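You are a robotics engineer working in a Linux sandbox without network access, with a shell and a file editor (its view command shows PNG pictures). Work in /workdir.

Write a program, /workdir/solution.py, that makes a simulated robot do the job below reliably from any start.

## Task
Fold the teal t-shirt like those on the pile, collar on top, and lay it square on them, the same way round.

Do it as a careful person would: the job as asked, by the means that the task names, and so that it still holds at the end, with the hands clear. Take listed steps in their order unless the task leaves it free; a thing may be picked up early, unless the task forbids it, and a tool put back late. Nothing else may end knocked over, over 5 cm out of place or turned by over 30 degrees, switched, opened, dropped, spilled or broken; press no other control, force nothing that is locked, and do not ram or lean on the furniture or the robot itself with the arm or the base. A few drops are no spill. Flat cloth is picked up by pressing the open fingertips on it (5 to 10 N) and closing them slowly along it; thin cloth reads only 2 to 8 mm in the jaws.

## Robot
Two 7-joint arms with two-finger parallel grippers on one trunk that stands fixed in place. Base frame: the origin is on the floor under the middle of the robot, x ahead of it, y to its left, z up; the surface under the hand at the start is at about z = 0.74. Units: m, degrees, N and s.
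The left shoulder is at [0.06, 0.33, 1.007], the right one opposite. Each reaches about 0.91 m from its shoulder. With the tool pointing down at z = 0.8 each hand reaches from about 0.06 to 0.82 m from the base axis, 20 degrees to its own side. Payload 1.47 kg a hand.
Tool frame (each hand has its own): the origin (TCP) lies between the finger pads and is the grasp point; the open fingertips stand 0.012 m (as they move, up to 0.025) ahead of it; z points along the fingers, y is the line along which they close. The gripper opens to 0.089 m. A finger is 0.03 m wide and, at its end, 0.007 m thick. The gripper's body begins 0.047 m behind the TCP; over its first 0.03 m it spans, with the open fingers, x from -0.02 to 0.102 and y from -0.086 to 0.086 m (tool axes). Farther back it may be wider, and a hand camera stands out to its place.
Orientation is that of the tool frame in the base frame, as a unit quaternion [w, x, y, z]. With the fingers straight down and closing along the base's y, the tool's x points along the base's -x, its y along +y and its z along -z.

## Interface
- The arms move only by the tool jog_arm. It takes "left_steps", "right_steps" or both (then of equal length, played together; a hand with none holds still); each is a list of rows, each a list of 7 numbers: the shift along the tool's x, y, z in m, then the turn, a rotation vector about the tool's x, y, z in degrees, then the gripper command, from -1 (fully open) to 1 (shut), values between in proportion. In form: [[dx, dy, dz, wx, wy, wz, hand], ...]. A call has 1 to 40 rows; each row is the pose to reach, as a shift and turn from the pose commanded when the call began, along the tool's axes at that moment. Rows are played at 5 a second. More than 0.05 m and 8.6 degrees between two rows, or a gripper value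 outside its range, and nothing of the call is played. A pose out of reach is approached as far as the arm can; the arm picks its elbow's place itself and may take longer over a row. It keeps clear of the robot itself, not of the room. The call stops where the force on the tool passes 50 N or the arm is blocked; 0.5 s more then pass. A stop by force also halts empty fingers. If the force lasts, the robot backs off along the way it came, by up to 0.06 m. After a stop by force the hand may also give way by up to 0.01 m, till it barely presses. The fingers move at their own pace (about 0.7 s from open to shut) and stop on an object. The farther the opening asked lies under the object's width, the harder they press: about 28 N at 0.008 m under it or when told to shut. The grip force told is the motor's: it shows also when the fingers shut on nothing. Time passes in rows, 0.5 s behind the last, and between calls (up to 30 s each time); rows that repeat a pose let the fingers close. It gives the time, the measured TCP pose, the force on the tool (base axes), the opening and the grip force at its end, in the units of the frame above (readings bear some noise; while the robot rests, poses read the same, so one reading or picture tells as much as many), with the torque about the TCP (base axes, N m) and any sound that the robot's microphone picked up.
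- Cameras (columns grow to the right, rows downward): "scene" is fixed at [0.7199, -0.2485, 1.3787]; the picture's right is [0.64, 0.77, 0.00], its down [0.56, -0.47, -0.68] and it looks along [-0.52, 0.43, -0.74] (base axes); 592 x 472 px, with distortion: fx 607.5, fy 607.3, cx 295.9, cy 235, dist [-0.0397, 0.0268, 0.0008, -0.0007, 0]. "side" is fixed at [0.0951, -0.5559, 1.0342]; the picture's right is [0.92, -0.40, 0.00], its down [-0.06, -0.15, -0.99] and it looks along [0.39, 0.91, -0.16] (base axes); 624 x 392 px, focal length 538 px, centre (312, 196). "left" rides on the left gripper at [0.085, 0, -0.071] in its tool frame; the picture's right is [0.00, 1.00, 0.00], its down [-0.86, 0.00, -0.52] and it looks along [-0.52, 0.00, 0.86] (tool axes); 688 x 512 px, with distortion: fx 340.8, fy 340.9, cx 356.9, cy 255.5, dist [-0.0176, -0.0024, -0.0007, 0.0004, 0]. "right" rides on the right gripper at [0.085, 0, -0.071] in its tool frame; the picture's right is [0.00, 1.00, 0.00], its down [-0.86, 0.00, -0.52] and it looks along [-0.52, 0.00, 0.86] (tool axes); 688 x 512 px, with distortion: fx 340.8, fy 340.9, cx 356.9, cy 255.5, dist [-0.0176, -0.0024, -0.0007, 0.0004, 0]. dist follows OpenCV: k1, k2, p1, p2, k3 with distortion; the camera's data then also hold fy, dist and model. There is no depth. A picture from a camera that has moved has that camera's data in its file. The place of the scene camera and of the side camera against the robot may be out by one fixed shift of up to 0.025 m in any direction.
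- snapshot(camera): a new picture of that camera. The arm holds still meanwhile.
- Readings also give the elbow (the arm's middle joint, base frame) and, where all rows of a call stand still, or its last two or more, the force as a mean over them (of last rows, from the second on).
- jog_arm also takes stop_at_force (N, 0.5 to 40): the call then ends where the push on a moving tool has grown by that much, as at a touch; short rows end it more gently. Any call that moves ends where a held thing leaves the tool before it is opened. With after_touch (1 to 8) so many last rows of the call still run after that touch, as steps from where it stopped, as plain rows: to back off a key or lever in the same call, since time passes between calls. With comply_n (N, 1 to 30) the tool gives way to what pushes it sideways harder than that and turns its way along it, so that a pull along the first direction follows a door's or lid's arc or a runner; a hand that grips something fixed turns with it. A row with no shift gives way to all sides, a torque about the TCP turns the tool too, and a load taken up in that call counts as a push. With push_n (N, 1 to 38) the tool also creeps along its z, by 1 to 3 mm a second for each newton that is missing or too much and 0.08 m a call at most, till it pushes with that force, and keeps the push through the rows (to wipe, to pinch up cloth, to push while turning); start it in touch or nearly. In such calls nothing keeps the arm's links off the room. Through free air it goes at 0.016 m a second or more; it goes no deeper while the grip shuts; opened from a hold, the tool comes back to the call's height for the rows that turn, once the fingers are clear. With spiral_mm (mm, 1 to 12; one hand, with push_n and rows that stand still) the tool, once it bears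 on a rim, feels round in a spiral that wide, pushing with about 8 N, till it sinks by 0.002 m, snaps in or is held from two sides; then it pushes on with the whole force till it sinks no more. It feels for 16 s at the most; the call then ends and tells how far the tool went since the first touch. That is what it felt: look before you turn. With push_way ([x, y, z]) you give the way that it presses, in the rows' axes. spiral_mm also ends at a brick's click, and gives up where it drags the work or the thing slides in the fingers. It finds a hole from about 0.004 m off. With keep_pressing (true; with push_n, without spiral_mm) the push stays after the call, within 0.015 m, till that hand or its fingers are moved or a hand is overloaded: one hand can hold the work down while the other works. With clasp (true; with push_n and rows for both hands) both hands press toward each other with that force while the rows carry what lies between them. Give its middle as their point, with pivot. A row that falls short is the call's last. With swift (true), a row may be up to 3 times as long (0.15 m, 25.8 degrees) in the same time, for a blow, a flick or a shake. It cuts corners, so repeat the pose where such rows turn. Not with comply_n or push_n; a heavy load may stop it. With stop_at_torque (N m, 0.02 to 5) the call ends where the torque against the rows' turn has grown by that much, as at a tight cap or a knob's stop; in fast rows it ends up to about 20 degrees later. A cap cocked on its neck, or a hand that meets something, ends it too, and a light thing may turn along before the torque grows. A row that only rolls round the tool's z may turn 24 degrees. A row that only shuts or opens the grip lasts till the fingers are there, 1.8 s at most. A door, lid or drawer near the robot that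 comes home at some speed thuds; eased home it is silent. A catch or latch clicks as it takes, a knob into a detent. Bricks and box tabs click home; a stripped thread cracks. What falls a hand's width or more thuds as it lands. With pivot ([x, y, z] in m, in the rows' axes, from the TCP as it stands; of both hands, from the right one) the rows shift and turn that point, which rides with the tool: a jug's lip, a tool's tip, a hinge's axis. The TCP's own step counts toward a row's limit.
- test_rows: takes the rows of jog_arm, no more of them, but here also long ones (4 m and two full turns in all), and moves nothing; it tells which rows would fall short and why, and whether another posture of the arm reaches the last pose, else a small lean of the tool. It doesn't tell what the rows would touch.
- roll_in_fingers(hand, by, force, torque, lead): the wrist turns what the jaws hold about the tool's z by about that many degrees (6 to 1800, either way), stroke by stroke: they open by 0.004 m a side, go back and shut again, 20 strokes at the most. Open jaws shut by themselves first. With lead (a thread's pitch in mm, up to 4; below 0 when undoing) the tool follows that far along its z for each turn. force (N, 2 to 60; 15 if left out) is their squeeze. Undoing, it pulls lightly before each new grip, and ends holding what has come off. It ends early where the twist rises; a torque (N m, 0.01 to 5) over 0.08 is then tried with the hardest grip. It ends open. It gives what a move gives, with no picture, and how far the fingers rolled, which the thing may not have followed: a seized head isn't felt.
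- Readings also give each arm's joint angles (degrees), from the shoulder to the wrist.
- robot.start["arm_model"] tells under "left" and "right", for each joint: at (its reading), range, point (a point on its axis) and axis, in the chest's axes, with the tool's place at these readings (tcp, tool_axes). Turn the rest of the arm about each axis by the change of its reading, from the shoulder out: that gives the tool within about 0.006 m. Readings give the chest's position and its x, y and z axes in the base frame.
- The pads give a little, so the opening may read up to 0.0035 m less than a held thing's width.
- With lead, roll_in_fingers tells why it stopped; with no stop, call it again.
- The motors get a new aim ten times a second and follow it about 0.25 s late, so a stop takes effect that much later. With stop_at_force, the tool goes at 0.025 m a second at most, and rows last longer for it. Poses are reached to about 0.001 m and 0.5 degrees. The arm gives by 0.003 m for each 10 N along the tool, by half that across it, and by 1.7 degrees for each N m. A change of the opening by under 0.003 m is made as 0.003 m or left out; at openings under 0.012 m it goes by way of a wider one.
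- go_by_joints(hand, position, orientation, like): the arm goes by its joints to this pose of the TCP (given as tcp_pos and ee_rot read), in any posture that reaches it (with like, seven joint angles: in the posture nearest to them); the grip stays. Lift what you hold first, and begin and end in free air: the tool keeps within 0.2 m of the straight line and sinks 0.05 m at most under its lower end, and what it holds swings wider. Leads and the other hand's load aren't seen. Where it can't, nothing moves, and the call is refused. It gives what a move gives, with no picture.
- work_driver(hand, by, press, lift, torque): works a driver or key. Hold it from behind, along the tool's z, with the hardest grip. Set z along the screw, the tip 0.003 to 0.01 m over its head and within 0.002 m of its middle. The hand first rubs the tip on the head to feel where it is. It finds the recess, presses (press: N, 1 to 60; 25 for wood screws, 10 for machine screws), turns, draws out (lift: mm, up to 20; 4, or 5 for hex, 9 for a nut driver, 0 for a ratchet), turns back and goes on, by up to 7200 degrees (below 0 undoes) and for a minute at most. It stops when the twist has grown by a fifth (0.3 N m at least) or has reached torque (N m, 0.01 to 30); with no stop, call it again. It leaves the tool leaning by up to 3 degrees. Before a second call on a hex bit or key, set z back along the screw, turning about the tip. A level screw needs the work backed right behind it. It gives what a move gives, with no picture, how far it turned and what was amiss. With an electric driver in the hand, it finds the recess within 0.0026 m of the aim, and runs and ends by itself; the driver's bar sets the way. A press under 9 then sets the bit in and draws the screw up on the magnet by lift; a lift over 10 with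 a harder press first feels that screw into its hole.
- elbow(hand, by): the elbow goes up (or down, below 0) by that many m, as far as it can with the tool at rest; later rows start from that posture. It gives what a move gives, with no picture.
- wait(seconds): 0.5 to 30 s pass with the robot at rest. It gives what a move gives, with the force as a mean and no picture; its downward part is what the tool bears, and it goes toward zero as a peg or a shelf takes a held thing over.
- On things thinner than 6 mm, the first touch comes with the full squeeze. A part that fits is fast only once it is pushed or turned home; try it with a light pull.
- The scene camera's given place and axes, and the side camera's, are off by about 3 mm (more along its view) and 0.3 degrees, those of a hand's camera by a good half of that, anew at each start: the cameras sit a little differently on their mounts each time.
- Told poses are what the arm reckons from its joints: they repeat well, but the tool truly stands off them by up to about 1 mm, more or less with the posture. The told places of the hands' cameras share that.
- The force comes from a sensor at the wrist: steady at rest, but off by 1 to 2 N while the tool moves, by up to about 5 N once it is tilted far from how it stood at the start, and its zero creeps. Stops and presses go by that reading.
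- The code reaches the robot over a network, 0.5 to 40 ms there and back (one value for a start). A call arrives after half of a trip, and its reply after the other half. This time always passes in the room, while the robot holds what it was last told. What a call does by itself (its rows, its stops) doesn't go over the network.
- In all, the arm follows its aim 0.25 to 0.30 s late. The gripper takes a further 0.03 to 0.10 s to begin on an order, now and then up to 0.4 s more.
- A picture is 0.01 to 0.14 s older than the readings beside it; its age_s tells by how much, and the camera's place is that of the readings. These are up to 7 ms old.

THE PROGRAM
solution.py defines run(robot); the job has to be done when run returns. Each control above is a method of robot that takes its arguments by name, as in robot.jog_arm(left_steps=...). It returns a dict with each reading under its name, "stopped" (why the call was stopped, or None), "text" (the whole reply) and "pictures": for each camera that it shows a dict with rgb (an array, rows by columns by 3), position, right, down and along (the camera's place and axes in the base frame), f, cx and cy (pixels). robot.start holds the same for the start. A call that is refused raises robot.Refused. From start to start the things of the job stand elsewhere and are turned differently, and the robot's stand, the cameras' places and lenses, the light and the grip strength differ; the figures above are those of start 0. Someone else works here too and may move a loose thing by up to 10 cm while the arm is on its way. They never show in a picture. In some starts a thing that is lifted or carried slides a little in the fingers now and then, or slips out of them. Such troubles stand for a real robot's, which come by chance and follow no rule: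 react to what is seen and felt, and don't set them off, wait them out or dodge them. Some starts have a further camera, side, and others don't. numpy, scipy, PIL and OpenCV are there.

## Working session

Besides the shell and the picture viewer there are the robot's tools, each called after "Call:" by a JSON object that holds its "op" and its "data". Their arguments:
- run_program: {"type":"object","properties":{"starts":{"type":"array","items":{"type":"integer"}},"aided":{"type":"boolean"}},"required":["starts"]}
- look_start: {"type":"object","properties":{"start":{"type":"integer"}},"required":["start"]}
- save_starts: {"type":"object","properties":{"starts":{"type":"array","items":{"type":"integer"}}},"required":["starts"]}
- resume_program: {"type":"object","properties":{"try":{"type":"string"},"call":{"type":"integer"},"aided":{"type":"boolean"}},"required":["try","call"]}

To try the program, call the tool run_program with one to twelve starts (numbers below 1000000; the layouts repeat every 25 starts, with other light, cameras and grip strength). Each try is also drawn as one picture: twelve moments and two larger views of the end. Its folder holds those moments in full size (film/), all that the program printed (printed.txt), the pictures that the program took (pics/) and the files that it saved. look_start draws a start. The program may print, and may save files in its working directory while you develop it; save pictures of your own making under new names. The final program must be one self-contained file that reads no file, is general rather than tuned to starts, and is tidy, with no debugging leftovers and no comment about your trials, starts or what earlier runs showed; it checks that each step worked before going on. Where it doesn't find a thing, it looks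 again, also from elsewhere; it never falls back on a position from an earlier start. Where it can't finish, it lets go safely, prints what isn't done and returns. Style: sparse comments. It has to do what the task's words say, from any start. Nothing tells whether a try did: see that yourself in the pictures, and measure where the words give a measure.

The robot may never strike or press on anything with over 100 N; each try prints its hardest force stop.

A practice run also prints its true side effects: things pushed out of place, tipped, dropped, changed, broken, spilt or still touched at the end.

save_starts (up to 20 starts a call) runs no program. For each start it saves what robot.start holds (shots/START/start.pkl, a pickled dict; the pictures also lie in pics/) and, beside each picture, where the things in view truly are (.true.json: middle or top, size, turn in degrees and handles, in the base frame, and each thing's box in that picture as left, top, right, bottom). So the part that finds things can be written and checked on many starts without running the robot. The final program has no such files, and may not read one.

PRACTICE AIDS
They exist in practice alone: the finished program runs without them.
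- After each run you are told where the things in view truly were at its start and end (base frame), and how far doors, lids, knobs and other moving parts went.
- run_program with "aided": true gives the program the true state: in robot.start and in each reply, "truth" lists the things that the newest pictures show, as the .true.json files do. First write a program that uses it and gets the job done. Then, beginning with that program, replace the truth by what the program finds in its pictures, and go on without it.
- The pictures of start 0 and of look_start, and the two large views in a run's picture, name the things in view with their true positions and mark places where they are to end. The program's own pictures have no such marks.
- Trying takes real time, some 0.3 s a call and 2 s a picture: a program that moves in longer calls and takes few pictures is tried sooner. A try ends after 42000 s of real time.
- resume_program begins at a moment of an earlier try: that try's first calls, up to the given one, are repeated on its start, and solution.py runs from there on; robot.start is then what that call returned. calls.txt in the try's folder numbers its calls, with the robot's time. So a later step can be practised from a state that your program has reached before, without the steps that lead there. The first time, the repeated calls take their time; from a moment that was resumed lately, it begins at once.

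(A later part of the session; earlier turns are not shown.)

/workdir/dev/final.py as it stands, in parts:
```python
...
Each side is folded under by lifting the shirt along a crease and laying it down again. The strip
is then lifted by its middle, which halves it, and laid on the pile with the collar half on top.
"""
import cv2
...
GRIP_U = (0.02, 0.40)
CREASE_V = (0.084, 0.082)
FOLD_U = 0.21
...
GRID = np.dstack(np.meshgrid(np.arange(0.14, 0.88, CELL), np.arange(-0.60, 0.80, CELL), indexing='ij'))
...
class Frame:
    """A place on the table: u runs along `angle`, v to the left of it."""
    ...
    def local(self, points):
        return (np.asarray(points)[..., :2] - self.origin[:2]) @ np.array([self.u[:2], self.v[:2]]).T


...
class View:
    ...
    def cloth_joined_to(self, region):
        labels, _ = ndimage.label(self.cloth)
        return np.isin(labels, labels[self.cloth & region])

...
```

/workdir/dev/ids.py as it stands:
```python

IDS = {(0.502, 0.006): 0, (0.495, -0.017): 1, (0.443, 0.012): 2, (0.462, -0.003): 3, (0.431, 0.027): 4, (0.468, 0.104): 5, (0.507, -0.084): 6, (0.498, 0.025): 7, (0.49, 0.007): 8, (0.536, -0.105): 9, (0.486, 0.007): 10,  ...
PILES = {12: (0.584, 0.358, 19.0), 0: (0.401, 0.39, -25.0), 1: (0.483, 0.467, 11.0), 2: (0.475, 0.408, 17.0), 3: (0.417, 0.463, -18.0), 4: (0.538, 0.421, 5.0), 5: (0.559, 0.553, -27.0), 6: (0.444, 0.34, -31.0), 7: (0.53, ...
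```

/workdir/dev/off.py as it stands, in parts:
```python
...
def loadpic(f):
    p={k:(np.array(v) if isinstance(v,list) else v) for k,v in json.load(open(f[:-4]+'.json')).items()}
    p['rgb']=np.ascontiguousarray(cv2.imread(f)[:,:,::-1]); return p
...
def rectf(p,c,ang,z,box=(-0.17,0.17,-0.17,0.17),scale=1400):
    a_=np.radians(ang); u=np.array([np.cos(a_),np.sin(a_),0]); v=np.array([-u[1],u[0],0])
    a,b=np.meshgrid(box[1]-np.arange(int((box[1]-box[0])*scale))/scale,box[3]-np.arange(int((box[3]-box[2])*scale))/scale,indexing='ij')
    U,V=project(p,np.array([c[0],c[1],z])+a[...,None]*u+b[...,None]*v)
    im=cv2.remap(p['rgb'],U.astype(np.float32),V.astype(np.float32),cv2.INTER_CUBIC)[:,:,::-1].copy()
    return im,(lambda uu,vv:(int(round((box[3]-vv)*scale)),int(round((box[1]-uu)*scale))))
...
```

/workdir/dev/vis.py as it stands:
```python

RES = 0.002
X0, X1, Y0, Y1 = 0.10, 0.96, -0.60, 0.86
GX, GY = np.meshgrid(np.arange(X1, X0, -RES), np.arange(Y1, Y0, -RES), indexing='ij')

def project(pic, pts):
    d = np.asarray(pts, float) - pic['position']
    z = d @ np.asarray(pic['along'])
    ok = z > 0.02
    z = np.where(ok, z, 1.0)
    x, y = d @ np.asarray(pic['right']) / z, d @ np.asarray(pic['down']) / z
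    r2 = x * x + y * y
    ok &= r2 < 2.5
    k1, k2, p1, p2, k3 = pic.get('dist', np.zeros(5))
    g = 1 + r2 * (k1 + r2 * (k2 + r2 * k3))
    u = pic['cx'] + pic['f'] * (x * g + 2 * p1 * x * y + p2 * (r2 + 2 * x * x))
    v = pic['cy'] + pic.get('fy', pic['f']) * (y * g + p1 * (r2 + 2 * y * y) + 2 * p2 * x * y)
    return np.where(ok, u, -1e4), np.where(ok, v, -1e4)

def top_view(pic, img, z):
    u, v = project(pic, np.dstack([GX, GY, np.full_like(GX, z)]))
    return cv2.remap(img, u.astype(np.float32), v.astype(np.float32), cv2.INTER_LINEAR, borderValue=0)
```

Call:
{"op": "run_program", "data": {"starts": [0,2,3,6,7,8,9,10,13,14,16,22], "aided": true}}

```text
start 0: the program ran to its end; ended at 108 s after 62 calls; force stops 0; side effects: none; picture: runs/019_start0/film.png
truly, at the start (base frame, m): teal t-shirt middle [0.502, 0.006, 0.742], its own corners (two of the hem, then the upper outer ends) [[0.274, 0.177, 0.742], [0.267, -0.156, 0.742], [0.611, -0.249, 0.743], [0.622, 0.255, 0.743]], the middle of its top edge [0.705, 0.001, 0.742], 100% lying open; folded teal t-shirt middle [0.401, 0.39, 0.771], turned -115.0 degrees; folded teal t-shirt middle [0.4, 0.399, 0.75], turned -117.0 degrees; steriliser tin middle [0.413, -0.405, 0.765], turned -90.0 degrees
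truly, at the end (base frame, m): teal t-shirt middle [0.397, 0.385, 0.796], its own corners (two of the hem, then the upper outer ends) [[0.488, 0.386, 0.795], [0.46, 0.295, 0.788], [0.456, 0.395, 0.79], [0.424, 0.327, 0.798]], the middle of its top edge [0.498, 0.333, 0.783], 27% lying open; folded teal t-shirt middle [0.401, 0.39, 0.771], turned -115.0 degrees; folded teal t-shirt middle [0.4, 0.399, 0.75], turned -117.0 degrees; steriliser tin middle [0.413, -0.405, 0.765], turned -90.0 degrees
['take0']
look 0 (0, [0.267, 0.007, 0.745], -1)
FAULT take0 t=10
take 0 False
look 1 (0, [0.272, 0.009, 0.745], -1)
take 0 True
look 1 (1, [0.456, 0.208, 0.74], -91)
take 1 True
look 1 (2, [0.477, 0.202, 0.74], -89)
take 2 True
The shirt lies folded on the pile.

start 2: the program ran to its end; ended at 108 s after 55 calls; force stops 0; side effects: none; picture: runs/019_start2/film.png
truly, at the start (base frame, m): teal t-shirt middle [0.443, 0.012, 0.742], its own corners (two of the hem, then the upper outer ends) [[0.207, 0.171, 0.742], [0.217, -0.162, 0.742], [0.565, -0.237, 0.743], [0.55, 0.268, 0.743]], the middle of its top edge [0.646, 0.018, 0.742], 100% lying open; steriliser tin middle [0.413, -0.405, 0.765], turned -90.0 degrees; folded teal t-shirt middle [0.475, 0.408, 0.771], turned -73.0 degrees; folded teal t-shirt middle [0.473, 0.415, 0.75], turned -75.0 degrees
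truly, at the end (base frame, m): teal t-shirt middle [0.471, 0.402, 0.797], its own corners (two of the hem, then the upper outer ends) [[0.541, 0.444, 0.79], [0.568, 0.419, 0.795], [0.512, 0.45, 0.799], [0.528, 0.359, 0.799]], the middle of its top edge [0.572, 0.435, 0.784], 25% lying open; folded teal t-shirt middle [0.475, 0.408, 0.771], turned -73.0 degrees; folded teal t-shirt middle [0.473, 0.415, 0.75], turned -75.0 degrees; steriliser tin middle [0.413, -0.405, 0.765], turned -90.0 degrees
['take1']
look 0 (0, [0.209, 0.005, 0.745], 2)
take 0 True
look 1 (1, [0.444, 0.206, 0.74], -89)
FAULT take1 t=39
take 1 False
look 1 (1, [0.444, 0.205, 0.74], -89)
take 1 True
look 1 (2, [0.475, 0.203, 0.74], -88)
take 2 True
The shirt lies folded on the pile.

start 3: the program ran to its end; ended at 120 s after 61 calls; force stops 0; side effects: none; picture: runs/019_start3/film.png
truly, at the start (base frame, m): teal t-shirt middle [0.462, -0.003, 0.742], its own corners (two of the hem, then the upper outer ends) [[0.225, 0.155, 0.742], [0.237, -0.178, 0.742], [0.586, -0.251, 0.743], [0.565, 0.252, 0.743]], the middle of its top edge [0.665, 0.005, 0.742], 100% lying open; steriliser tin middle [0.413, -0.405, 0.765], turned -90.0 degrees; folded teal t-shirt middle [0.417, 0.463, 0.771], turned -108.0 degrees; folded teal t-shirt middle [0.415, 0.468, 0.75], turned -111.0 degrees
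truly, at the end (base frame, m): teal t-shirt middle [0.41, 0.464, 0.796], its own corners (two of the hem, then the upper outer ends) [[0.489, 0.459, 0.786], [0.497, 0.412, 0.791], [0.454, 0.45, 0.794], [0.443, 0.412, 0.795]], the middle of its top edge [0.516, 0.432, 0.783], 26% lying open; folded teal t-shirt middle [0.417, 0.463, 0.771], turned -108.0 degrees; folded teal t-shirt middle [0.415, 0.468, 0.75], turned -111.0 degrees; steriliser tin middle [0.413, -0.405, 0.765], turned -90.0 degrees
['take2']
look 0 (0, [0.232, -0.011, 0.745], 2)
take 0 True
look 1 (1, [0.453, 0.209, 0.74], -90)
take 1 True
look 1 (2, [0.485, 0.21, 0.74], -90)
FAULT take2 t=71
take 2 False
look 1 (2, [0.485, 0.21, 0.74], -89)
take 2 True
The shirt lies folded on the pile.

start 6: the program ran to its end; ended at 103 s after 53 calls; force stops 0; side effects: none; picture: runs/019_start6/film.png
truly, at the start (base frame, m): teal t-shirt middle [0.507, -0.084, 0.742], its own corners (two of the hem, then the upper outer ends) [[0.271, 0.075, 0.742], [0.281, -0.258, 0.742], [0.629, -0.333, 0.743], [0.613, 0.172, 0.743]], the middle of its top edge [0.71, -0.078, 0.742], 100% lying open; folded teal t-shirt middle [0.444, 0.34, 0.771], turned -121.0 degrees; folded teal t-shirt middle [0.442, 0.348, 0.75], turned -123.0 degrees; steriliser tin middle [0.413, -0.505, 0.765], turned -90.0 degrees
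truly, at the end (base frame, m): teal t-shirt middle [0.439, 0.336, 0.796], its own corners (two of the hem, then the upper outer ends) [[0.513, 0.324, 0.783], [0.5, 0.269, 0.784], [0.51, 0.338, 0.793], [0.452, 0.263, 0.801]], the middle of its top edge [0.542, 0.284, 0.783], 26% lying open; folded teal t-shirt middle [0.444, 0.34, 0.771], turned -121.0 degrees; folded teal t-shirt middle [0.442, 0.348, 0.75], turned -123.0 degrees; steriliser tin middle [0.413, -0.505, 0.765], turned -90.0 degrees
['look1', 'look2']
look 0 (0, [0.274, -0.093, 0.745], 2)
take 0 True
FAULT look1 t=33
look 1 None
look 0 (1, [0.438, 0.156, 0.745], -90)
take 1 True
FAULT look2 t=57
look 1 None
look 0 (2, [0.475, 0.16, 0.745], -89)
take 2 True
The shirt lies folded on the pile.

start 7: the program ran to its end; ended at 113 s after 61 calls; force stops 0; side effects: none; picture: runs/019_start7/film.png
truly, at the start (base frame, m): teal t-shirt middle [0.498, 0.025, 0.742], its own corners (two of the hem, then the upper outer ends) [[0.28, 0.209, 0.742], [0.254, -0.123, 0.742], [0.593, -0.235, 0.743], [0.632, 0.268, 0.743]], the middle of its top edge [0.7, 0.01, 0.742], 100% lying open; steriliser tin middle [0.413, -0.405, 0.765], turned -90.0 degrees; folded teal t-shirt middle [0.53, 0.422, 0.771], turned -104.0 degrees; folded teal t-shirt middle [0.528, 0.424, 0.75], turned -106.0 degrees
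truly, at the end (base frame, m): teal t-shirt middle [0.519, 0.422, 0.795], its own corners (two of the hem, then the upper outer ends) [[0.607, 0.431, 0.789], [0.613, 0.353, 0.786], [0.582, 0.444, 0.797], [0.543, 0.354, 0.798]], the middle of its top edge [0.624, 0.397, 0.785], 26% lying open; folded teal t-shirt middle [0.53, 0.422, 0.771], turned -104.0 degrees; folded teal t-shirt middle [0.528, 0.424, 0.75], turned -106.0 degrees; steriliser tin middle [0.413, -0.405, 0.765], turned -90.0 degrees
['take0', 'look0']
look 0 (0, [0.266, 0.039, 0.745], -4)
FAULT take0 t=11
take 0 False
FAULT look0 t=15
look 1 None
look 0 (0, [0.266, 0.039, 0.745], -4)
take 0 True
look 1 (1, [0.458, 0.202, 0.74], -91)
take 1 True
look 1 (2, [0.485, 0.201, 0.74], -90)
take 2 True
The shirt lies folded on the pile.

start 8: the program ran to its end; ended at 124 s after 69 calls; force stops 0; side effects: none; picture: runs/019_start8/film.png
truly, at the start (base frame, m): teal t-shirt middle [0.49, 0.007, 0.742], its own corners (two of the hem, then the upper outer ends) [[0.29, 0.21, 0.742], [0.234, -0.119, 0.742], [0.56, -0.261, 0.743], [0.645, 0.236, 0.743]], the middle of its top edge [0.69, -0.027, 0.742], 100% lying open; folded teal t-shirt middle [0.449, 0.454, 0.771], turned -86.0 degrees; steriliser tin middle [0.413, -0.405, 0.765], turned -90.0 degrees; folded teal t-shirt middle [0.449, 0.46, 0.75], turned -88.0 degrees
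truly, at the end (base frame, m): teal t-shirt middle [0.441, 0.447, 0.797], its own corners (two of the hem, then the upper outer ends) [[0.523, 0.485, 0.79], [0.533, 0.433, 0.793], [0.486, 0.48, 0.79], [0.488, 0.398, 0.804]], the middle of its top edge [0.559, 0.451, 0.783], 26% lying open; folded teal t-shirt middle [0.449, 0.454, 0.771], turned -86.0 degrees; folded teal t-shirt middle [0.449, 0.46, 0.75], turned -88.0 degrees; steriliser tin middle [0.413, -0.405, 0.765], turned -90.0 degrees
['take2', 'look2b']
look 0 (0, [0.262, 0.045, 0.745], -10)
take 0 True
look 1 (1, [0.455, 0.215, 0.74], -91)
take 1 True
look 1 (2, [0.481, 0.21, 0.74], -90)
FAULT take2 t=65
take 2 False
FAULT look2b t=72
look 1 None
look 0 (2, [0.481, 0.215, 0.745], -89)
take 2 True
The shirt lies folded on the pile.

start 9: the program ran to its end; ended at 42 s after 27 calls; force stops 0; side effects: none; picture: runs/019_start9/film.png
truly, at the start (base frame, m): teal t-shirt middle [0.536, -0.105, 0.742], its own corners (two of the hem, then the upper outer ends) [[0.319, 0.08, 0.742], [0.292, -0.252, 0.742], [0.63, -0.365, 0.743], [0.671, 0.137, 0.743]], the middle of its top edge [0.738, -0.121, 0.742], 100% lying open; folded teal t-shirt middle [0.422, 0.32, 0.771], turned -88.0 degrees; folded teal t-shirt middle [0.42, 0.324, 0.75], turned -90.0 degrees; steriliser tin middle [0.463, -0.505, 0.765], turned -90.0 degrees
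truly, at the end (base frame, m): teal t-shirt middle [0.332, -0.068, 0.765], its own corners (two of the hem, then the upper outer ends) [[0.264, 0.0, 0.77], [0.308, -0.151, 0.742], [0.302, -0.07, 0.741], [0.38, -0.059, 0.741]], the middle of its top edge [0.441, -0.105, 0.742], 20% lying open; folded teal t-shirt middle [0.422, 0.32, 0.771], turned -88.0 degrees; folded teal t-shirt middle [0.42, 0.324, 0.75], turned -90.0 degrees
['slip0']
look 0 (0, [0.304, -0.084, 0.745], -4)
take 0 True
FAULT slip0 t=20
look 1 None
look 0 None
look 0 None
look 0 None
Not done: folding the shirt and laying it square on the pile; the shirt is not to be seen lying flat

start 10: the program ran to its end; ended at 64 s after 37 calls; force stops 0; side effects: none; picture: runs/019_start10/film.png
truly, at the start (base frame, m): teal t-shirt middle [0.486, 0.007, 0.742], its own corners (two of the hem, then the upper outer ends) [[0.231, 0.135, 0.742], [0.284, -0.194, 0.742], [0.639, -0.224, 0.743], [0.559, 0.274, 0.743]], the middle of its top edge [0.686, 0.039, 0.742], 100% lying open; steriliser tin middle [0.413, -0.405, 0.765], turned -90.0 degrees; folded teal t-shirt middle [0.492, 0.434, 0.771], turned -113.0 degrees; folded teal t-shirt middle [0.491, 0.443, 0.75], turned -116.0 degrees
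truly, at the end (base frame, m): teal t-shirt middle [0.449, 0.004, 0.752], its own corners (two of the hem, then the upper outer ends) [[0.521, 0.221, 0.742], [0.433, 0.225, 0.742], [0.523, -0.09, 0.75], [0.518, -0.107, 0.76]], the middle of its top edge [0.426, -0.188, 0.749], 37% lying open
['slip1']
look 0 (0, [0.258, -0.029, 0.745], 9)
take 0 True
look 1 (1, [0.451, 0.21, 0.74], -90)
take 1 True
FAULT slip1 t=46
look 1 None
look 0 None
look 0 None
look 0 None
Not done: folding the shirt and laying it square on the pile; the shirt is not to be seen lying flat

start 13: the program ran to its end; ended at 95 s after 53 calls; force stops 0; side effects: none; picture: runs/019_start13/film.png
truly, at the start (base frame, m): teal t-shirt middle [0.509, -0.03, 0.742], its own corners (two of the hem, then the upper outer ends) [[0.275, 0.132, 0.742], [0.28, -0.2, 0.742], [0.628, -0.28, 0.743], [0.619, 0.224, 0.743]], the middle of its top edge [0.712, -0.027, 0.742], 100% lying open; folded teal t-shirt middle [0.518, 0.41, 0.771], turned -110.0 degrees; folded teal t-shirt middle [0.516, 0.417, 0.75], turned -112.0 degrees; steriliser tin middle [0.413, -0.405, 0.765], turned -90.0 degrees
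truly, at the end (base frame, m): teal t-shirt middle [0.481, -0.007, 0.755], its own corners (two of the hem, then the upper outer ends) [[0.499, 0.122, 0.742], [0.46, 0.106, 0.75], [0.536, -0.017, 0.741], [0.438, -0.036, 0.745]], the middle of its top edge [0.46, -0.14, 0.742], 31% lying open
['slip2']
look 0 (0, [0.276, -0.032, 0.745], 1)
take 0 True
look 1 (1, [0.453, 0.211, 0.74], -89)
take 1 True
look 1 (2, [0.479, 0.206, 0.74], -88)
take 2 True
FAULT slip2 t=78
look 1 None
look 0 None
look 0 None
look 0 None
Not done: folding the shirt and laying it square on the pile; the shirt is not to be seen lying flat

start 14: the program ran to its end; ended at 102 s after 53 calls; force stops 0; side effects: none; picture: runs/019_start14/film.png
truly, at the start (base frame, m): teal t-shirt middle [0.515, -0.078, 0.742], its own corners (two of the hem, then the upper outer ends) [[0.261, 0.051, 0.742], [0.312, -0.278, 0.742], [0.667, -0.31, 0.743], [0.59, 0.189, 0.743]], the middle of its top edge [0.716, -0.047, 0.742], 100% lying open; folded teal t-shirt middle [0.443, 0.321, 0.771], turned -105.0 degrees; folded teal t-shirt middle [0.441, 0.324, 0.75], turned -108.0 degrees; steriliser tin middle [0.413, -0.505, 0.765], turned -90.0 degrees
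truly, at the end (base frame, m): teal t-shirt middle [0.435, 0.321, 0.797], its own corners (two of the hem, then the upper outer ends) [[0.508, 0.33, 0.804], [0.515, 0.273, 0.791], [0.487, 0.325, 0.786], [0.48, 0.266, 0.805]], the middle of its top edge [0.543, 0.287, 0.783], 27% lying open; folded teal t-shirt middle [0.443, 0.321, 0.771], turned -105.0 degrees; folded teal t-shirt middle [0.441, 0.324, 0.75], turned -108.0 degrees; steriliser tin middle [0.413, -0.505, 0.765], turned -90.0 degrees
['pile']
look 0 (0, [0.288, -0.113, 0.745], 9)
take 0 True
look 1 (1, [0.458, 0.163, 0.74], -90)
take 1 True
look 1 (2, [0.48, 0.163, 0.74], -90)
take 2 True
FAULT pile t=87
The shirt lies folded on the pile.

start 16: the program ran to its end; ended at 104 s after 56 calls; force stops 0; side effects: none; picture: runs/019_start16/film.png
truly, at the start (base frame, m): teal t-shirt middle [0.494, 0.012, 0.742], its own corners (two of the hem, then the upper outer ends) [[0.292, 0.213, 0.742], [0.239, -0.115, 0.742], [0.567, -0.256, 0.743], [0.648, 0.242, 0.743]], the middle of its top edge [0.694, -0.021, 0.742], 100% lying open; folded teal t-shirt middle [0.508, 0.411, 0.771], turned -98.0 degrees; folded teal t-shirt middle [0.506, 0.409, 0.75], turned -101.0 degrees; steriliser tin middle [0.413, -0.405, 0.765], turned -90.0 degrees
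truly, at the end (base frame, m): teal t-shirt middle [0.489, -0.009, 0.762], its own corners (two of the hem, then the upper outer ends) [[0.529, 0.035, 0.742], [0.436, 0.059, 0.741], [0.518, 0.029, 0.744], [0.441, -0.02, 0.752]], the middle of its top edge [0.487, -0.012, 0.742], 19% lying open
['far']
look 0 (0, [0.268, 0.046, 0.745], -9)
take 0 True
look 1 (1, [0.458, 0.212, 0.74], -91)
take 1 True
look 1 (2, [0.483, 0.207, 0.74], -89)
take 2 True
FAULT far t=85
look 1 None
look 0 None
look 0 None
look 0 None
Not done: folding the shirt and laying it square on the pile; the shirt is not to be seen lying flat

start 22: the program ran to its end; ended at 99 s after 47 calls; force stops 0; side effects: none; picture: runs/019_start22/film.png
truly, at the start (base frame, m): teal t-shirt middle [0.517, 0.025, 0.742], its own corners (two of the hem, then the upper outer ends) [[0.285, 0.191, 0.742], [0.286, -0.142, 0.742], [0.633, -0.227, 0.743], [0.631, 0.277, 0.743]], the middle of its top edge [0.72, 0.025, 0.742], 100% lying open; folded teal t-shirt middle [0.419, 0.438, 0.771], turned -99.0 degrees; folded teal t-shirt middle [0.418, 0.436, 0.75], turned -102.0 degrees; steriliser tin middle [0.413, -0.405, 0.765], turned -90.0 degrees
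truly, at the end (base frame, m): teal t-shirt middle [0.414, 0.44, 0.797], its own corners (two of the hem, then the upper outer ends) [[0.493, 0.445, 0.791], [0.497, 0.386, 0.792], [0.469, 0.494, 0.798], [0.456, 0.4, 0.802]], the middle of its top edge [0.527, 0.421, 0.783], 26% lying open; folded teal t-shirt middle [0.419, 0.438, 0.771], turned -99.0 degrees; folded teal t-shirt middle [0.418, 0.436, 0.75], turned -102.0 degrees; steriliser tin middle [0.413, -0.405, 0.765], turned -90.0 degrees
[]
look 0 (0, [0.287, 0.024, 0.745], 0)
take 0 True
look 1 (1, [0.456, 0.21, 0.74], -90)
take 1 True
look 1 (2, [0.483, 0.21, 0.74], -90)
take 2 True
The shirt lies folded on the pile.
```

```bash
cd /workdir; cp dev/final.py solution.py; python3 dev/fin.py 019 0 2 3 6 7 8 14 22
```

```text
0 looks 2 print [([6.0, 0.0], -0.4)] beyond collar/left/fold/right [3, -1, -1, 3] size [231.0, 191.0]
2 looks 1 print [([7.0, -2.0], 2.4)] beyond collar/left/fold/right [0, -5, -5, 2] size [224.0, 186.0]
3 looks 1 print [([9.0, -6.0], 3.8)] beyond collar/left/fold/right [0, -3, -3, -6] size [226.0, 180.0]
6 looks 1 print [([16.0, 1.0], 0.9)] beyond collar/left/fold/right [2, -10, -4, 5] size [228.0, 184.0]
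7 looks 1 print [([0.0, 0.0], 1.5)] beyond collar/left/fold/right [-12, -3, 2, 6] size [220.0, 192.0]
8 looks 2 print [([15.0, -4.0], 1.4)] beyond collar/left/fold/right [4, -9, -4, 3] size [229.0, 183.0]
14 looks 1 print [([12.0, -9.0], -1.3)] beyond collar/left/fold/right [-2, -5, 1, 2] size [228.0, 186.0]
22 looks 1 print [([12.0, -3.0], 0.7)] beyond collar/left/fold/right [0, -1, 0, -4] size [229.0, 184.0]
```

View /workdir/my/fin.png

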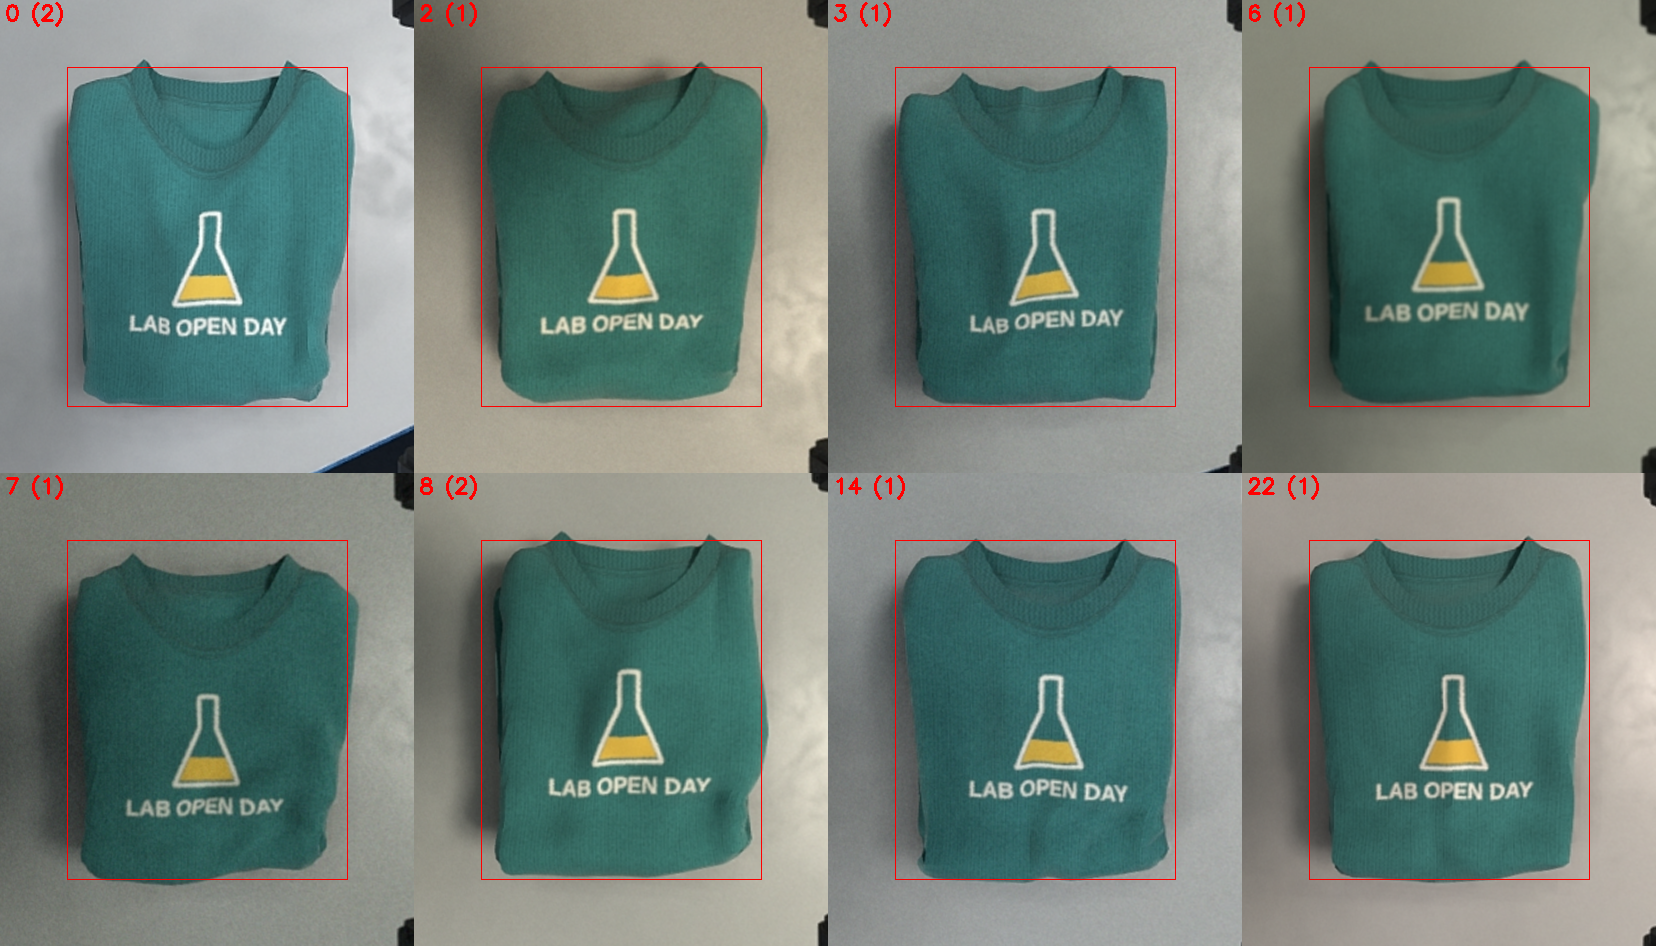

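```bash
cd /workdir; cat > dev/prof.py <<'E'
exec(open('/workdir/dev/off.py').read()); exec(open('/workdir/dev/ids.py').read())
S={}; exec(open('/workdir/dev/final.py').read(),S); Frame=S['Frame']; GRID=S['GRID']
def prof(f,pile,z):
    v=S['View'](loadpic(f),z); pl=pile.local(GRID); c=pl[v.cloth_joined_to((np.abs(pl)<S['FOLDED_HALF']-0.03).all(axis=2))]
    w=[np.ptp(c[np.abs(c[:,0]-u)<0.005,1])+0.001 for u in (-0.09,-0.05,0,0.04,0.08)]
    lo,hi=np.percentile(c[:,1],[2,98]); r=cv2.minAreaRect((c*1000).astype(np.float32))[1]
    return np.array([*w,np.ptp(c[:,1]),hi-lo,max(c[:,1].max()-hi,lo-c[:,1].min()),len(c)*4/(r[0]+1)/(r[1]+1)])*1000
np.set_printoptions(precision=0,suppress=True)
print('widths at u=-90,-50,0,40,80 | max | p2-98 | beyond p | fill')
for run in sys.argv[1:]:
    R=[]
    for d in sorted(glob.glob(f'/workdir/runs/{run}_start*')):
        if 'lying flat' in open(d+'/printed.txt').read(): continue
        s=int(d.split('start')[1]); px,py,pa=PILES[s%25]; pile=Frame((px,py,0.782),pa)
        R.append(prof(sorted(glob.glob(d+'/pics/*_left.png'))[-1],pile,0.796))
    R=np.array(R); print(run,'mean',R.mean(0),'min',R.min(0),'max',R.max(0))
px,py,pa=PILES[0]; print('pile',prof('/workdir/runs/011_start0/p_left.png',Frame((px,py,0.782),pa),0.768))
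im,px_=rectf(loadpic('/workdir/runs/011_start0/p_left.png'),(px,py),pa,0.768,(-0.16,0.16,-0.14,0.14),1480); cv2.rectangle(im,px_(0.1145,0.0945),px_(-0.1145,-0.0945),(0,0,255),1); cv2.imwrite('/workdir/my/pile.png',im)
E
python3 dev/prof.py 017 018 019
```

```text
widths at u=-90,-50,0,40,80 | max | p2-98 | beyond p | fill
017 mean [165. 169. 180. 186. 180. 188. 170.  11. 869.] min [161. 164. 172. 177. 175. 180. 165.   8. 841.] max [174. 181. 190. 194. 188. 195. 177.  17. 897.]
018 mean [165. 169. 180. 188. 184. 192. 171.  12. 858.] min [156. 161. 168. 175. 173. 177. 160.   9. 801.] max [174. 180. 187. 198. 191. 208. 178.  19. 890.]
019 mean [162. 166. 176. 182. 183. 186. 168.  10. 870.] min [157. 162. 169. 176. 173. 180. 162.  10. 850.] max [170. 174. 181. 190. 188. 192. 172.  12. 890.]
pile [180. 182. 185. 183. 183. 185. 174.   5. 924.]
```

View /workdir/my/pile.png

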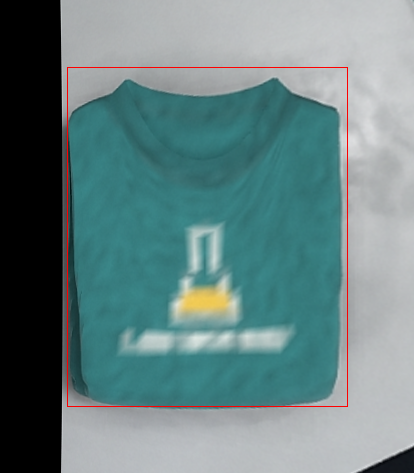

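```bash
cd /workdir; python3 - <<'E'
s=open('dev/final.py').read()
def rep(a,b):
    global s
    assert s.count(a)==1,a
    s=s.replace(a,b)
rep("CREASE_V = (0.084, 0.082)","CREASE_V = (0.086, 0.083)")
rep("""with the collar half on top.
\"\"\"""","""with the collar half on top.
A pile beyond the right hand's reach is drawn nearer for this and pushed back afterwards.
\"\"\"""")
open('dev/final.py','w').write(s)
E
cp dev/final.py solution.py; grep -nE 'truth|open\(|note\(|FAULT|import ' solution.py; python3 dev/mock.py 0 5
```

```text
7:import cv2
8:import numpy as np
9:from scipy import ndimage
10:from scipy.optimize import least_squares
11:from scipy.spatial.transform import Rotation as Rot
The shirt lies folded on the pile.
0 calls 30 folds 3 pile [0.401 0.39  0.772] packet (array([0.0048, 0.0044]), 0.3)
The shirt lies folded on the pile.
5 calls 42 folds 3 pile [0.559 0.554 0.772] packet (array([0.0041, 0.0044]), 0.3)
```

Call:
{"op": "run_program", "data": {"starts": [310021,77404,845255,5036,192712,460915,628368,983119,14824,557200,701509,239947]}}

```text
start 310021: the program ran to its end; ended at 92 s after 47 calls; force stops 0; side effects: none; picture: runs/020_start310021/film.png
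truly, at the start (base frame, m): teal t-shirt middle [0.504, 0.041, 0.742], its own corners (two of the hem, then the upper outer ends) [[0.278, 0.215, 0.742], [0.267, -0.118, 0.742], [0.61, -0.215, 0.742], [0.627, 0.289, 0.743]], the middle of its top edge [0.707, 0.034, 0.742], 100% lying open; folded teal t-shirt middle [0.511, 0.407, 0.771], turned -79.0 degrees; folded teal t-shirt middle [0.511, 0.416, 0.75], turned -82.0 degrees; steriliser tin middle [0.413, -0.405, 0.765], turned -90.0 degrees
truly, at the end (base frame, m): teal t-shirt middle [0.507, 0.404, 0.796], its own corners (two of the hem, then the upper outer ends) [[0.575, 0.457, 0.792], [0.607, 0.388, 0.787], [0.541, 0.455, 0.794], [0.551, 0.366, 0.798]], the middle of its top edge [0.616, 0.431, 0.783], 27% lying open; folded teal t-shirt middle [0.511, 0.407, 0.771], turned -79.0 degrees; folded teal t-shirt middle [0.511, 0.416, 0.75], turned -82.0 degrees; steriliser tin middle [0.413, -0.405, 0.765], turned -90.0 degrees
The shirt lies folded on the pile.

start 77404: the program ran to its end; ended at 106 s after 52 calls; force stops 0; side effects: none; picture: runs/020_start77404/film.png
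truly, at the start (base frame, m): teal t-shirt middle [0.431, 0.027, 0.742], its own corners (two of the hem, then the upper outer ends) [[0.199, 0.193, 0.742], [0.2, -0.14, 0.742], [0.547, -0.225, 0.743], [0.545, 0.279, 0.743]], the middle of its top edge [0.634, 0.027, 0.742], 100% lying open; folded teal t-shirt middle [0.538, 0.421, 0.771], turned -85.0 degrees; folded teal t-shirt middle [0.539, 0.427, 0.75], turned -88.0 degrees; steriliser tin middle [0.413, -0.405, 0.765], turned -90.0 degrees
truly, at the end (base frame, m): teal t-shirt middle [0.53, 0.417, 0.797], its own corners (two of the hem, then the upper outer ends) [[0.596, 0.468, 0.793], [0.628, 0.396, 0.794], [0.587, 0.445, 0.79], [0.573, 0.374, 0.805]], the middle of its top edge [0.642, 0.424, 0.783], 26% lying open; folded teal t-shirt middle [0.538, 0.421, 0.771], turned -85.0 degrees; folded teal t-shirt middle [0.539, 0.427, 0.75], turned -88.0 degrees; steriliser tin middle [0.413, -0.405, 0.765], turned -90.0 degrees
The shirt lies folded on the pile.

start 845255: the program ran to its end; ended at 115 s after 62 calls; force stops 0; side effects: none; picture: runs/020_start845255/film.png
truly, at the start (base frame, m): teal t-shirt middle [0.468, 0.104, 0.742], its own corners (two of the hem, then the upper outer ends) [[0.223, 0.249, 0.742], [0.253, -0.082, 0.742], [0.605, -0.137, 0.743], [0.56, 0.366, 0.743]], the middle of its top edge [0.67, 0.123, 0.742], 100% lying open; folded teal t-shirt middle [0.559, 0.553, 0.771], turned -117.0 degrees; folded teal t-shirt middle [0.557, 0.562, 0.75], turned -120.0 degrees; steriliser tin middle [0.413, -0.305, 0.765], turned -90.0 degrees
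truly, at the end (base frame, m): teal t-shirt middle [0.552, 0.56, 0.796], its own corners (two of the hem, then the upper outer ends) [[0.643, 0.547, 0.798], [0.625, 0.501, 0.789], [0.63, 0.574, 0.797], [0.575, 0.498, 0.802]], the middle of its top edge [0.651, 0.514, 0.785], 26% lying open; steriliser tin middle [0.413, -0.305, 0.765], turned -90.0 degrees; folded teal t-shirt middle [0.558, 0.557, 0.771], turned -115.0 degrees
The shirt lies folded on the pile.

start 5036: the program ran to its end; ended at 132 s after 69 calls; force stops 0; side effects: none; picture: runs/020_start5036/film.png
truly, at the start (base frame, m): teal t-shirt middle [0.467, 0.108, 0.742], its own corners (two of the hem, then the upper outer ends) [[0.22, 0.249, 0.742], [0.254, -0.082, 0.742], [0.607, -0.131, 0.743], [0.555, 0.37, 0.743]], the middle of its top edge [0.669, 0.128, 0.742], 100% lying open; folded teal t-shirt middle [0.373, 0.534, 0.771], turned -97.0 degrees; folded teal t-shirt middle [0.371, 0.532, 0.75], turned -100.0 degrees; steriliser tin middle [0.413, -0.305, 0.765], turned -90.0 degrees
truly, at the end (base frame, m): teal t-shirt middle [0.359, 0.534, 0.796], its own corners (two of the hem, then the upper outer ends) [[0.428, 0.571, 0.788], [0.447, 0.499, 0.786], [0.4, 0.56, 0.786], [0.408, 0.486, 0.8]], the middle of its top edge [0.471, 0.512, 0.783], 27% lying open; steriliser tin middle [0.413, -0.305, 0.765], turned -90.0 degrees; folded teal t-shirt middle [0.369, 0.536, 0.771], turned -94.0 degrees; folded teal t-shirt middle [0.367, 0.534, 0.75], turned -95.0 degrees
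The shirt lies folded on the pile.

start 192712: the program ran to its end; ended at 127 s after 62 calls; force stops 0; side effects: none; picture: runs/020_start192712/film.png
truly, at the start (base frame, m): teal t-shirt middle [0.524, -0.123, 0.742], its own corners (two of the hem, then the upper outer ends) [[0.296, 0.048, 0.742], [0.289, -0.285, 0.742], [0.633, -0.378, 0.743], [0.644, 0.126, 0.743]], the middle of its top edge [0.727, -0.128, 0.742], 100% lying open; steriliser tin middle [0.463, -0.505, 0.765], turned -90.0 degrees; folded teal t-shirt middle [0.584, 0.358, 0.771], turned -71.0 degrees
truly, at the end (base frame, m): teal t-shirt middle [0.573, 0.356, 0.795], its own corners (two of the hem, then the upper outer ends) [[0.624, 0.429, 0.796], [0.667, 0.352, 0.793], [0.604, 0.417, 0.791], [0.639, 0.326, 0.798]], the middle of its top edge [0.682, 0.398, 0.783], 28% lying open; folded teal t-shirt middle [0.579, 0.36, 0.771], turned -69.0 degrees; folded teal t-shirt middle [0.577, 0.359, 0.75], turned -70.0 degrees; steriliser tin middle [0.463, -0.505, 0.765], turned -90.0 degrees
The shirt lies folded on the pile.

start 460915: the program ran to its end; ended at 104 s after 52 calls; force stops 0; side effects: none; picture: runs/020_start460915/film.png
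truly, at the start (base frame, m): teal t-shirt middle [0.491, -0.002, 0.742], its own corners (two of the hem, then the upper outer ends) [[0.247, 0.145, 0.742], [0.274, -0.186, 0.742], [0.626, -0.244, 0.742], [0.585, 0.259, 0.743]], the middle of its top edge [0.693, 0.015, 0.742], 100% lying open; folded teal t-shirt middle [0.511, 0.43, 0.771], turned -87.0 degrees; folded teal t-shirt middle [0.51, 0.434, 0.75], turned -89.0 degrees; steriliser tin middle [0.413, -0.405, 0.765], turned -90.0 degrees
truly, at the end (base frame, m): teal t-shirt middle [0.503, 0.43, 0.795], its own corners (two of the hem, then the upper outer ends) [[0.593, 0.501, 0.791], [0.612, 0.402, 0.787], [0.551, 0.444, 0.786], [0.55, 0.385, 0.795]], the middle of its top edge [0.615, 0.436, 0.783], 27% lying open; folded teal t-shirt middle [0.511, 0.43, 0.771], turned -87.0 degrees; folded teal t-shirt middle [0.51, 0.434, 0.75], turned -89.0 degrees; steriliser tin middle [0.413, -0.405, 0.765], turned -90.0 degrees
The shirt lies folded on the pile.

start 628368: the program ran to its end; ended at 119 s after 62 calls; force stops 0; side effects: none; picture: runs/020_start628368/film.png
truly, at the start (base frame, m): teal t-shirt middle [0.456, 0.045, 0.742], its own corners (two of the hem, then the upper outer ends) [[0.224, 0.21, 0.742], [0.226, -0.123, 0.742], [0.572, -0.207, 0.743], [0.569, 0.298, 0.743]], the middle of its top edge [0.659, 0.046, 0.742], 100% lying open; steriliser tin middle [0.413, -0.355, 0.765], turned -90.0 degrees; folded teal t-shirt middle [0.471, 0.528, 0.771], turned -100.0 degrees
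truly, at the end (base frame, m): teal t-shirt middle [0.459, 0.525, 0.797], its own corners (two of the hem, then the upper outer ends) [[0.542, 0.553, 0.793], [0.558, 0.493, 0.793], [0.512, 0.548, 0.798], [0.485, 0.47, 0.797]], the middle of its top edge [0.567, 0.5, 0.789], 26% lying open; folded teal t-shirt middle [0.468, 0.529, 0.771], turned -97.0 degrees; steriliser tin middle [0.413, -0.355, 0.765], turned -90.0 degrees; folded teal t-shirt middle [0.466, 0.524, 0.75], turned -98.0 degrees
The shirt lies folded on the pile.

start 983119: the program ran to its end; ended at 103 s after 52 calls; force stops 0; side effects: none; picture: runs/020_start983119/film.png
truly, at the start (base frame, m): teal t-shirt middle [0.482, 0.039, 0.742], its own corners (two of the hem, then the upper outer ends) [[0.248, 0.202, 0.742], [0.253, -0.131, 0.742], [0.6, -0.212, 0.743], [0.593, 0.293, 0.743]], the middle of its top edge [0.685, 0.042, 0.742], 100% lying open; steriliser tin middle [0.413, -0.405, 0.765], turned -90.0 degrees; folded teal t-shirt middle [0.409, 0.446, 0.771], turned -70.0 degrees; folded teal t-shirt middle [0.406, 0.451, 0.75], turned -73.0 degrees
truly, at the end (base frame, m): teal t-shirt middle [0.404, 0.439, 0.795], its own corners (two of the hem, then the upper outer ends) [[0.48, 0.489, 0.791], [0.519, 0.434, 0.787], [0.451, 0.473, 0.788], [0.468, 0.419, 0.8]], the middle of its top edge [0.507, 0.474, 0.783], 26% lying open; folded teal t-shirt middle [0.409, 0.446, 0.771], turned -70.0 degrees; folded teal t-shirt middle [0.406, 0.451, 0.75], turned -73.0 degrees; steriliser tin middle [0.413, -0.405, 0.765], turned -90.0 degrees
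The shirt lies folded on the pile.

start 14824: the program ran to its end; ended at 138 s after 67 calls; force stops 0; side effects: none; picture: runs/020_start14824/film.png
truly, at the start (base frame, m): teal t-shirt middle [0.505, 0.031, 0.742], its own corners (two of the hem, then the upper outer ends) [[0.289, 0.217, 0.742], [0.26, -0.114, 0.742], [0.597, -0.23, 0.743], [0.641, 0.273, 0.743]], the middle of its top edge [0.707, 0.013, 0.742], 100% lying open; folded teal t-shirt middle [0.446, 0.473, 0.771], turned -65.0 degrees; folded teal t-shirt middle [0.443, 0.473, 0.75], turned -67.0 degrees; steriliser tin middle [0.463, -0.405, 0.765], turned -90.0 degrees
truly, at the end (base frame, m): teal t-shirt middle [0.433, 0.468, 0.794], its own corners (two of the hem, then the upper outer ends) [[0.491, 0.542, 0.789], [0.532, 0.488, 0.787], [0.476, 0.512, 0.789], [0.506, 0.454, 0.797]], the middle of its top edge [0.535, 0.522, 0.783], 28% lying open; folded teal t-shirt middle [0.44, 0.475, 0.771], turned -61.0 degrees; folded teal t-shirt middle [0.437, 0.471, 0.75], turned -63.0 degrees; steriliser tin middle [0.463, -0.405, 0.765], turned -90.0 degrees
The shirt lies folded on the pile.

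start 557200: the program ran to its end; ended at 97 s after 47 calls; force stops 0; side effects: none; picture: runs/020_start557200/film.png
truly, at the start (base frame, m): teal t-shirt middle [0.502, 0.006, 0.742], its own corners (two of the hem, then the upper outer ends) [[0.274, 0.177, 0.742], [0.267, -0.156, 0.742], [0.611, -0.249, 0.743], [0.622, 0.255, 0.743]], the middle of its top edge [0.705, 0.001, 0.742], 100% lying open; folded teal t-shirt middle [0.401, 0.39, 0.771], turned -115.0 degrees; folded teal t-shirt middle [0.4, 0.399, 0.75], turned -117.0 degrees; steriliser tin middle [0.413, -0.405, 0.765], turned -90.0 degrees
truly, at the end (base frame, m): teal t-shirt middle [0.394, 0.394, 0.795], its own corners (two of the hem, then the upper outer ends) [[0.499, 0.391, 0.791], [0.475, 0.323, 0.786], [0.453, 0.407, 0.79], [0.409, 0.335, 0.796]], the middle of its top edge [0.496, 0.348, 0.783], 26% lying open; steriliser tin middle [0.413, -0.405, 0.765], turned -90.0 degrees
The shirt lies folded on the pile.

start 701509: the program ran to its end; ended at 96 s after 47 calls; force stops 0; side effects: none; picture: runs/020_start701509/film.png
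truly, at the start (base frame, m): teal t-shirt middle [0.536, -0.105, 0.742], its own corners (two of the hem, then the upper outer ends) [[0.319, 0.08, 0.742], [0.292, -0.252, 0.742], [0.63, -0.365, 0.743], [0.671, 0.137, 0.743]], the middle of its top edge [0.738, -0.121, 0.742], 100% lying open; folded teal t-shirt middle [0.422, 0.32, 0.771], turned -88.0 degrees; folded teal t-shirt middle [0.42, 0.324, 0.75], turned -90.0 degrees; steriliser tin middle [0.463, -0.505, 0.765], turned -90.0 degrees
truly, at the end (base frame, m): teal t-shirt middle [0.417, 0.322, 0.794], its own corners (two of the hem, then the upper outer ends) [[0.489, 0.394, 0.793], [0.511, 0.291, 0.787], [0.46, 0.362, 0.788], [0.46, 0.272, 0.796]], the middle of its top edge [0.534, 0.321, 0.783], 28% lying open; folded teal t-shirt middle [0.422, 0.32, 0.771], turned -88.0 degrees; steriliser tin middle [0.463, -0.505, 0.765], turned -90.0 degrees
The shirt lies folded on the pile.

start 239947: the program ran to its end; ended at 103 s after 52 calls; force stops 0; side effects: none; picture: runs/020_start239947/film.png
truly, at the start (base frame, m): teal t-shirt middle [0.517, 0.025, 0.742], its own corners (two of the hem, then the upper outer ends) [[0.285, 0.191, 0.742], [0.286, -0.142, 0.742], [0.633, -0.227, 0.743], [0.631, 0.277, 0.743]], the middle of its top edge [0.72, 0.025, 0.742], 100% lying open; folded teal t-shirt middle [0.419, 0.438, 0.771], turned -99.0 degrees; steriliser tin middle [0.413, -0.405, 0.765], turned -90.0 degrees; folded teal t-shirt middle [0.418, 0.436, 0.75], turned -102.0 degrees
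truly, at the end (base frame, m): teal t-shirt middle [0.413, 0.439, 0.794], its own corners (two of the hem, then the upper outer ends) [[0.506, 0.456, 0.788], [0.5, 0.396, 0.793], [0.486, 0.454, 0.788], [0.462, 0.4, 0.804]], the middle of its top edge [0.527, 0.421, 0.783], 27% lying open; folded teal t-shirt middle [0.419, 0.438, 0.771], turned -99.0 degrees; folded teal t-shirt middle [0.418, 0.436, 0.75], turned -102.0 degrees; steriliser tin middle [0.413, -0.405, 0.765], turned -90.0 degrees
The shirt lies folded on the pile.
```

```bash
cd /workdir; cmp solution.py dev/final.py && cmp solution.py runs/020_start5036/solution.py && echo same; python3 dev/fin.py 020 310021 77404 845255:0.558,0.557,-115 5036:0.369,0.536,-94 192712:0.579,0.36,-69 460915 628368:0.468,0.529,-97 983119 14824:0.44,0.475,-61 557200 701509 239947; python3 dev/prof.py 020
```

```text
same
310021 looks 1 print [([8.0, 4.0], 1.7)] beyond collar/left/fold/right [0, 3, -2, 0] size [227.0, 192.0]
77404 looks 2 print [([6.0, -5.0], 2.1)] beyond collar/left/fold/right [-1, -4, 1, -3] size [229.0, 182.0]
845255 looks 2 print [([9.0, 4.0], 1.9)] beyond collar/left/fold/right [1, -4, -4, 0] size [226.0, 186.0]
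5036 looks 3 print [([6.0, -11.0], -1.4)] beyond collar/left/fold/right [-4, -1, 1, 5] size [227.0, 193.0]
192712 looks 2 print [([10.0, 1.0], 3.6)] beyond collar/left/fold/right [2, 7, 1, 2] size [232.0, 198.0]
460915 looks 2 print [([4.0, 0.0], 5.5)] beyond collar/left/fold/right [0, 7, 1, 4] size [230.0, 200.0]
628368 looks 2 print [([5.0, -6.0], -1.6)] beyond collar/left/fold/right [0, -6, -6, 3] size [223.0, 186.0]
983119 looks 2 print [([6.0, -1.0], -0.8)] beyond collar/left/fold/right [-3, -2, -4, 3] size [222.0, 191.0]
14824 looks 3 print [([4.0, -2.0], 0.5)] beyond collar/left/fold/right [2, 0, 6, 6] size [237.0, 195.0]
557200 looks 1 print [([9.0, -7.0], 4.2)] beyond collar/left/fold/right [2, -2, -7, -8] size [224.0, 179.0]
701509 looks 1 print [([14.0, -5.0], 0.9)] beyond collar/left/fold/right [5, 8, -5, 1] size [230.0, 198.0]
239947 looks 2 print [([7.0, -2.0], 1.6)] beyond collar/left/fold/right [0, 7, 0, -3] size [229.0, 193.0]
widths at u=-90,-50,0,40,80 | max | p2-98 | beyond p | fill
020 mean [165. 169. 180. 189. 184. 191. 171.  11. 861.] min [160. 163. 168. 178. 172. 179. 163.   9. 828.] max [172. 178. 193. 197. 191. 200. 178.  14. 895.]
pile [180. 182. 185. 183. 183. 185. 174.   5. 924.]
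```

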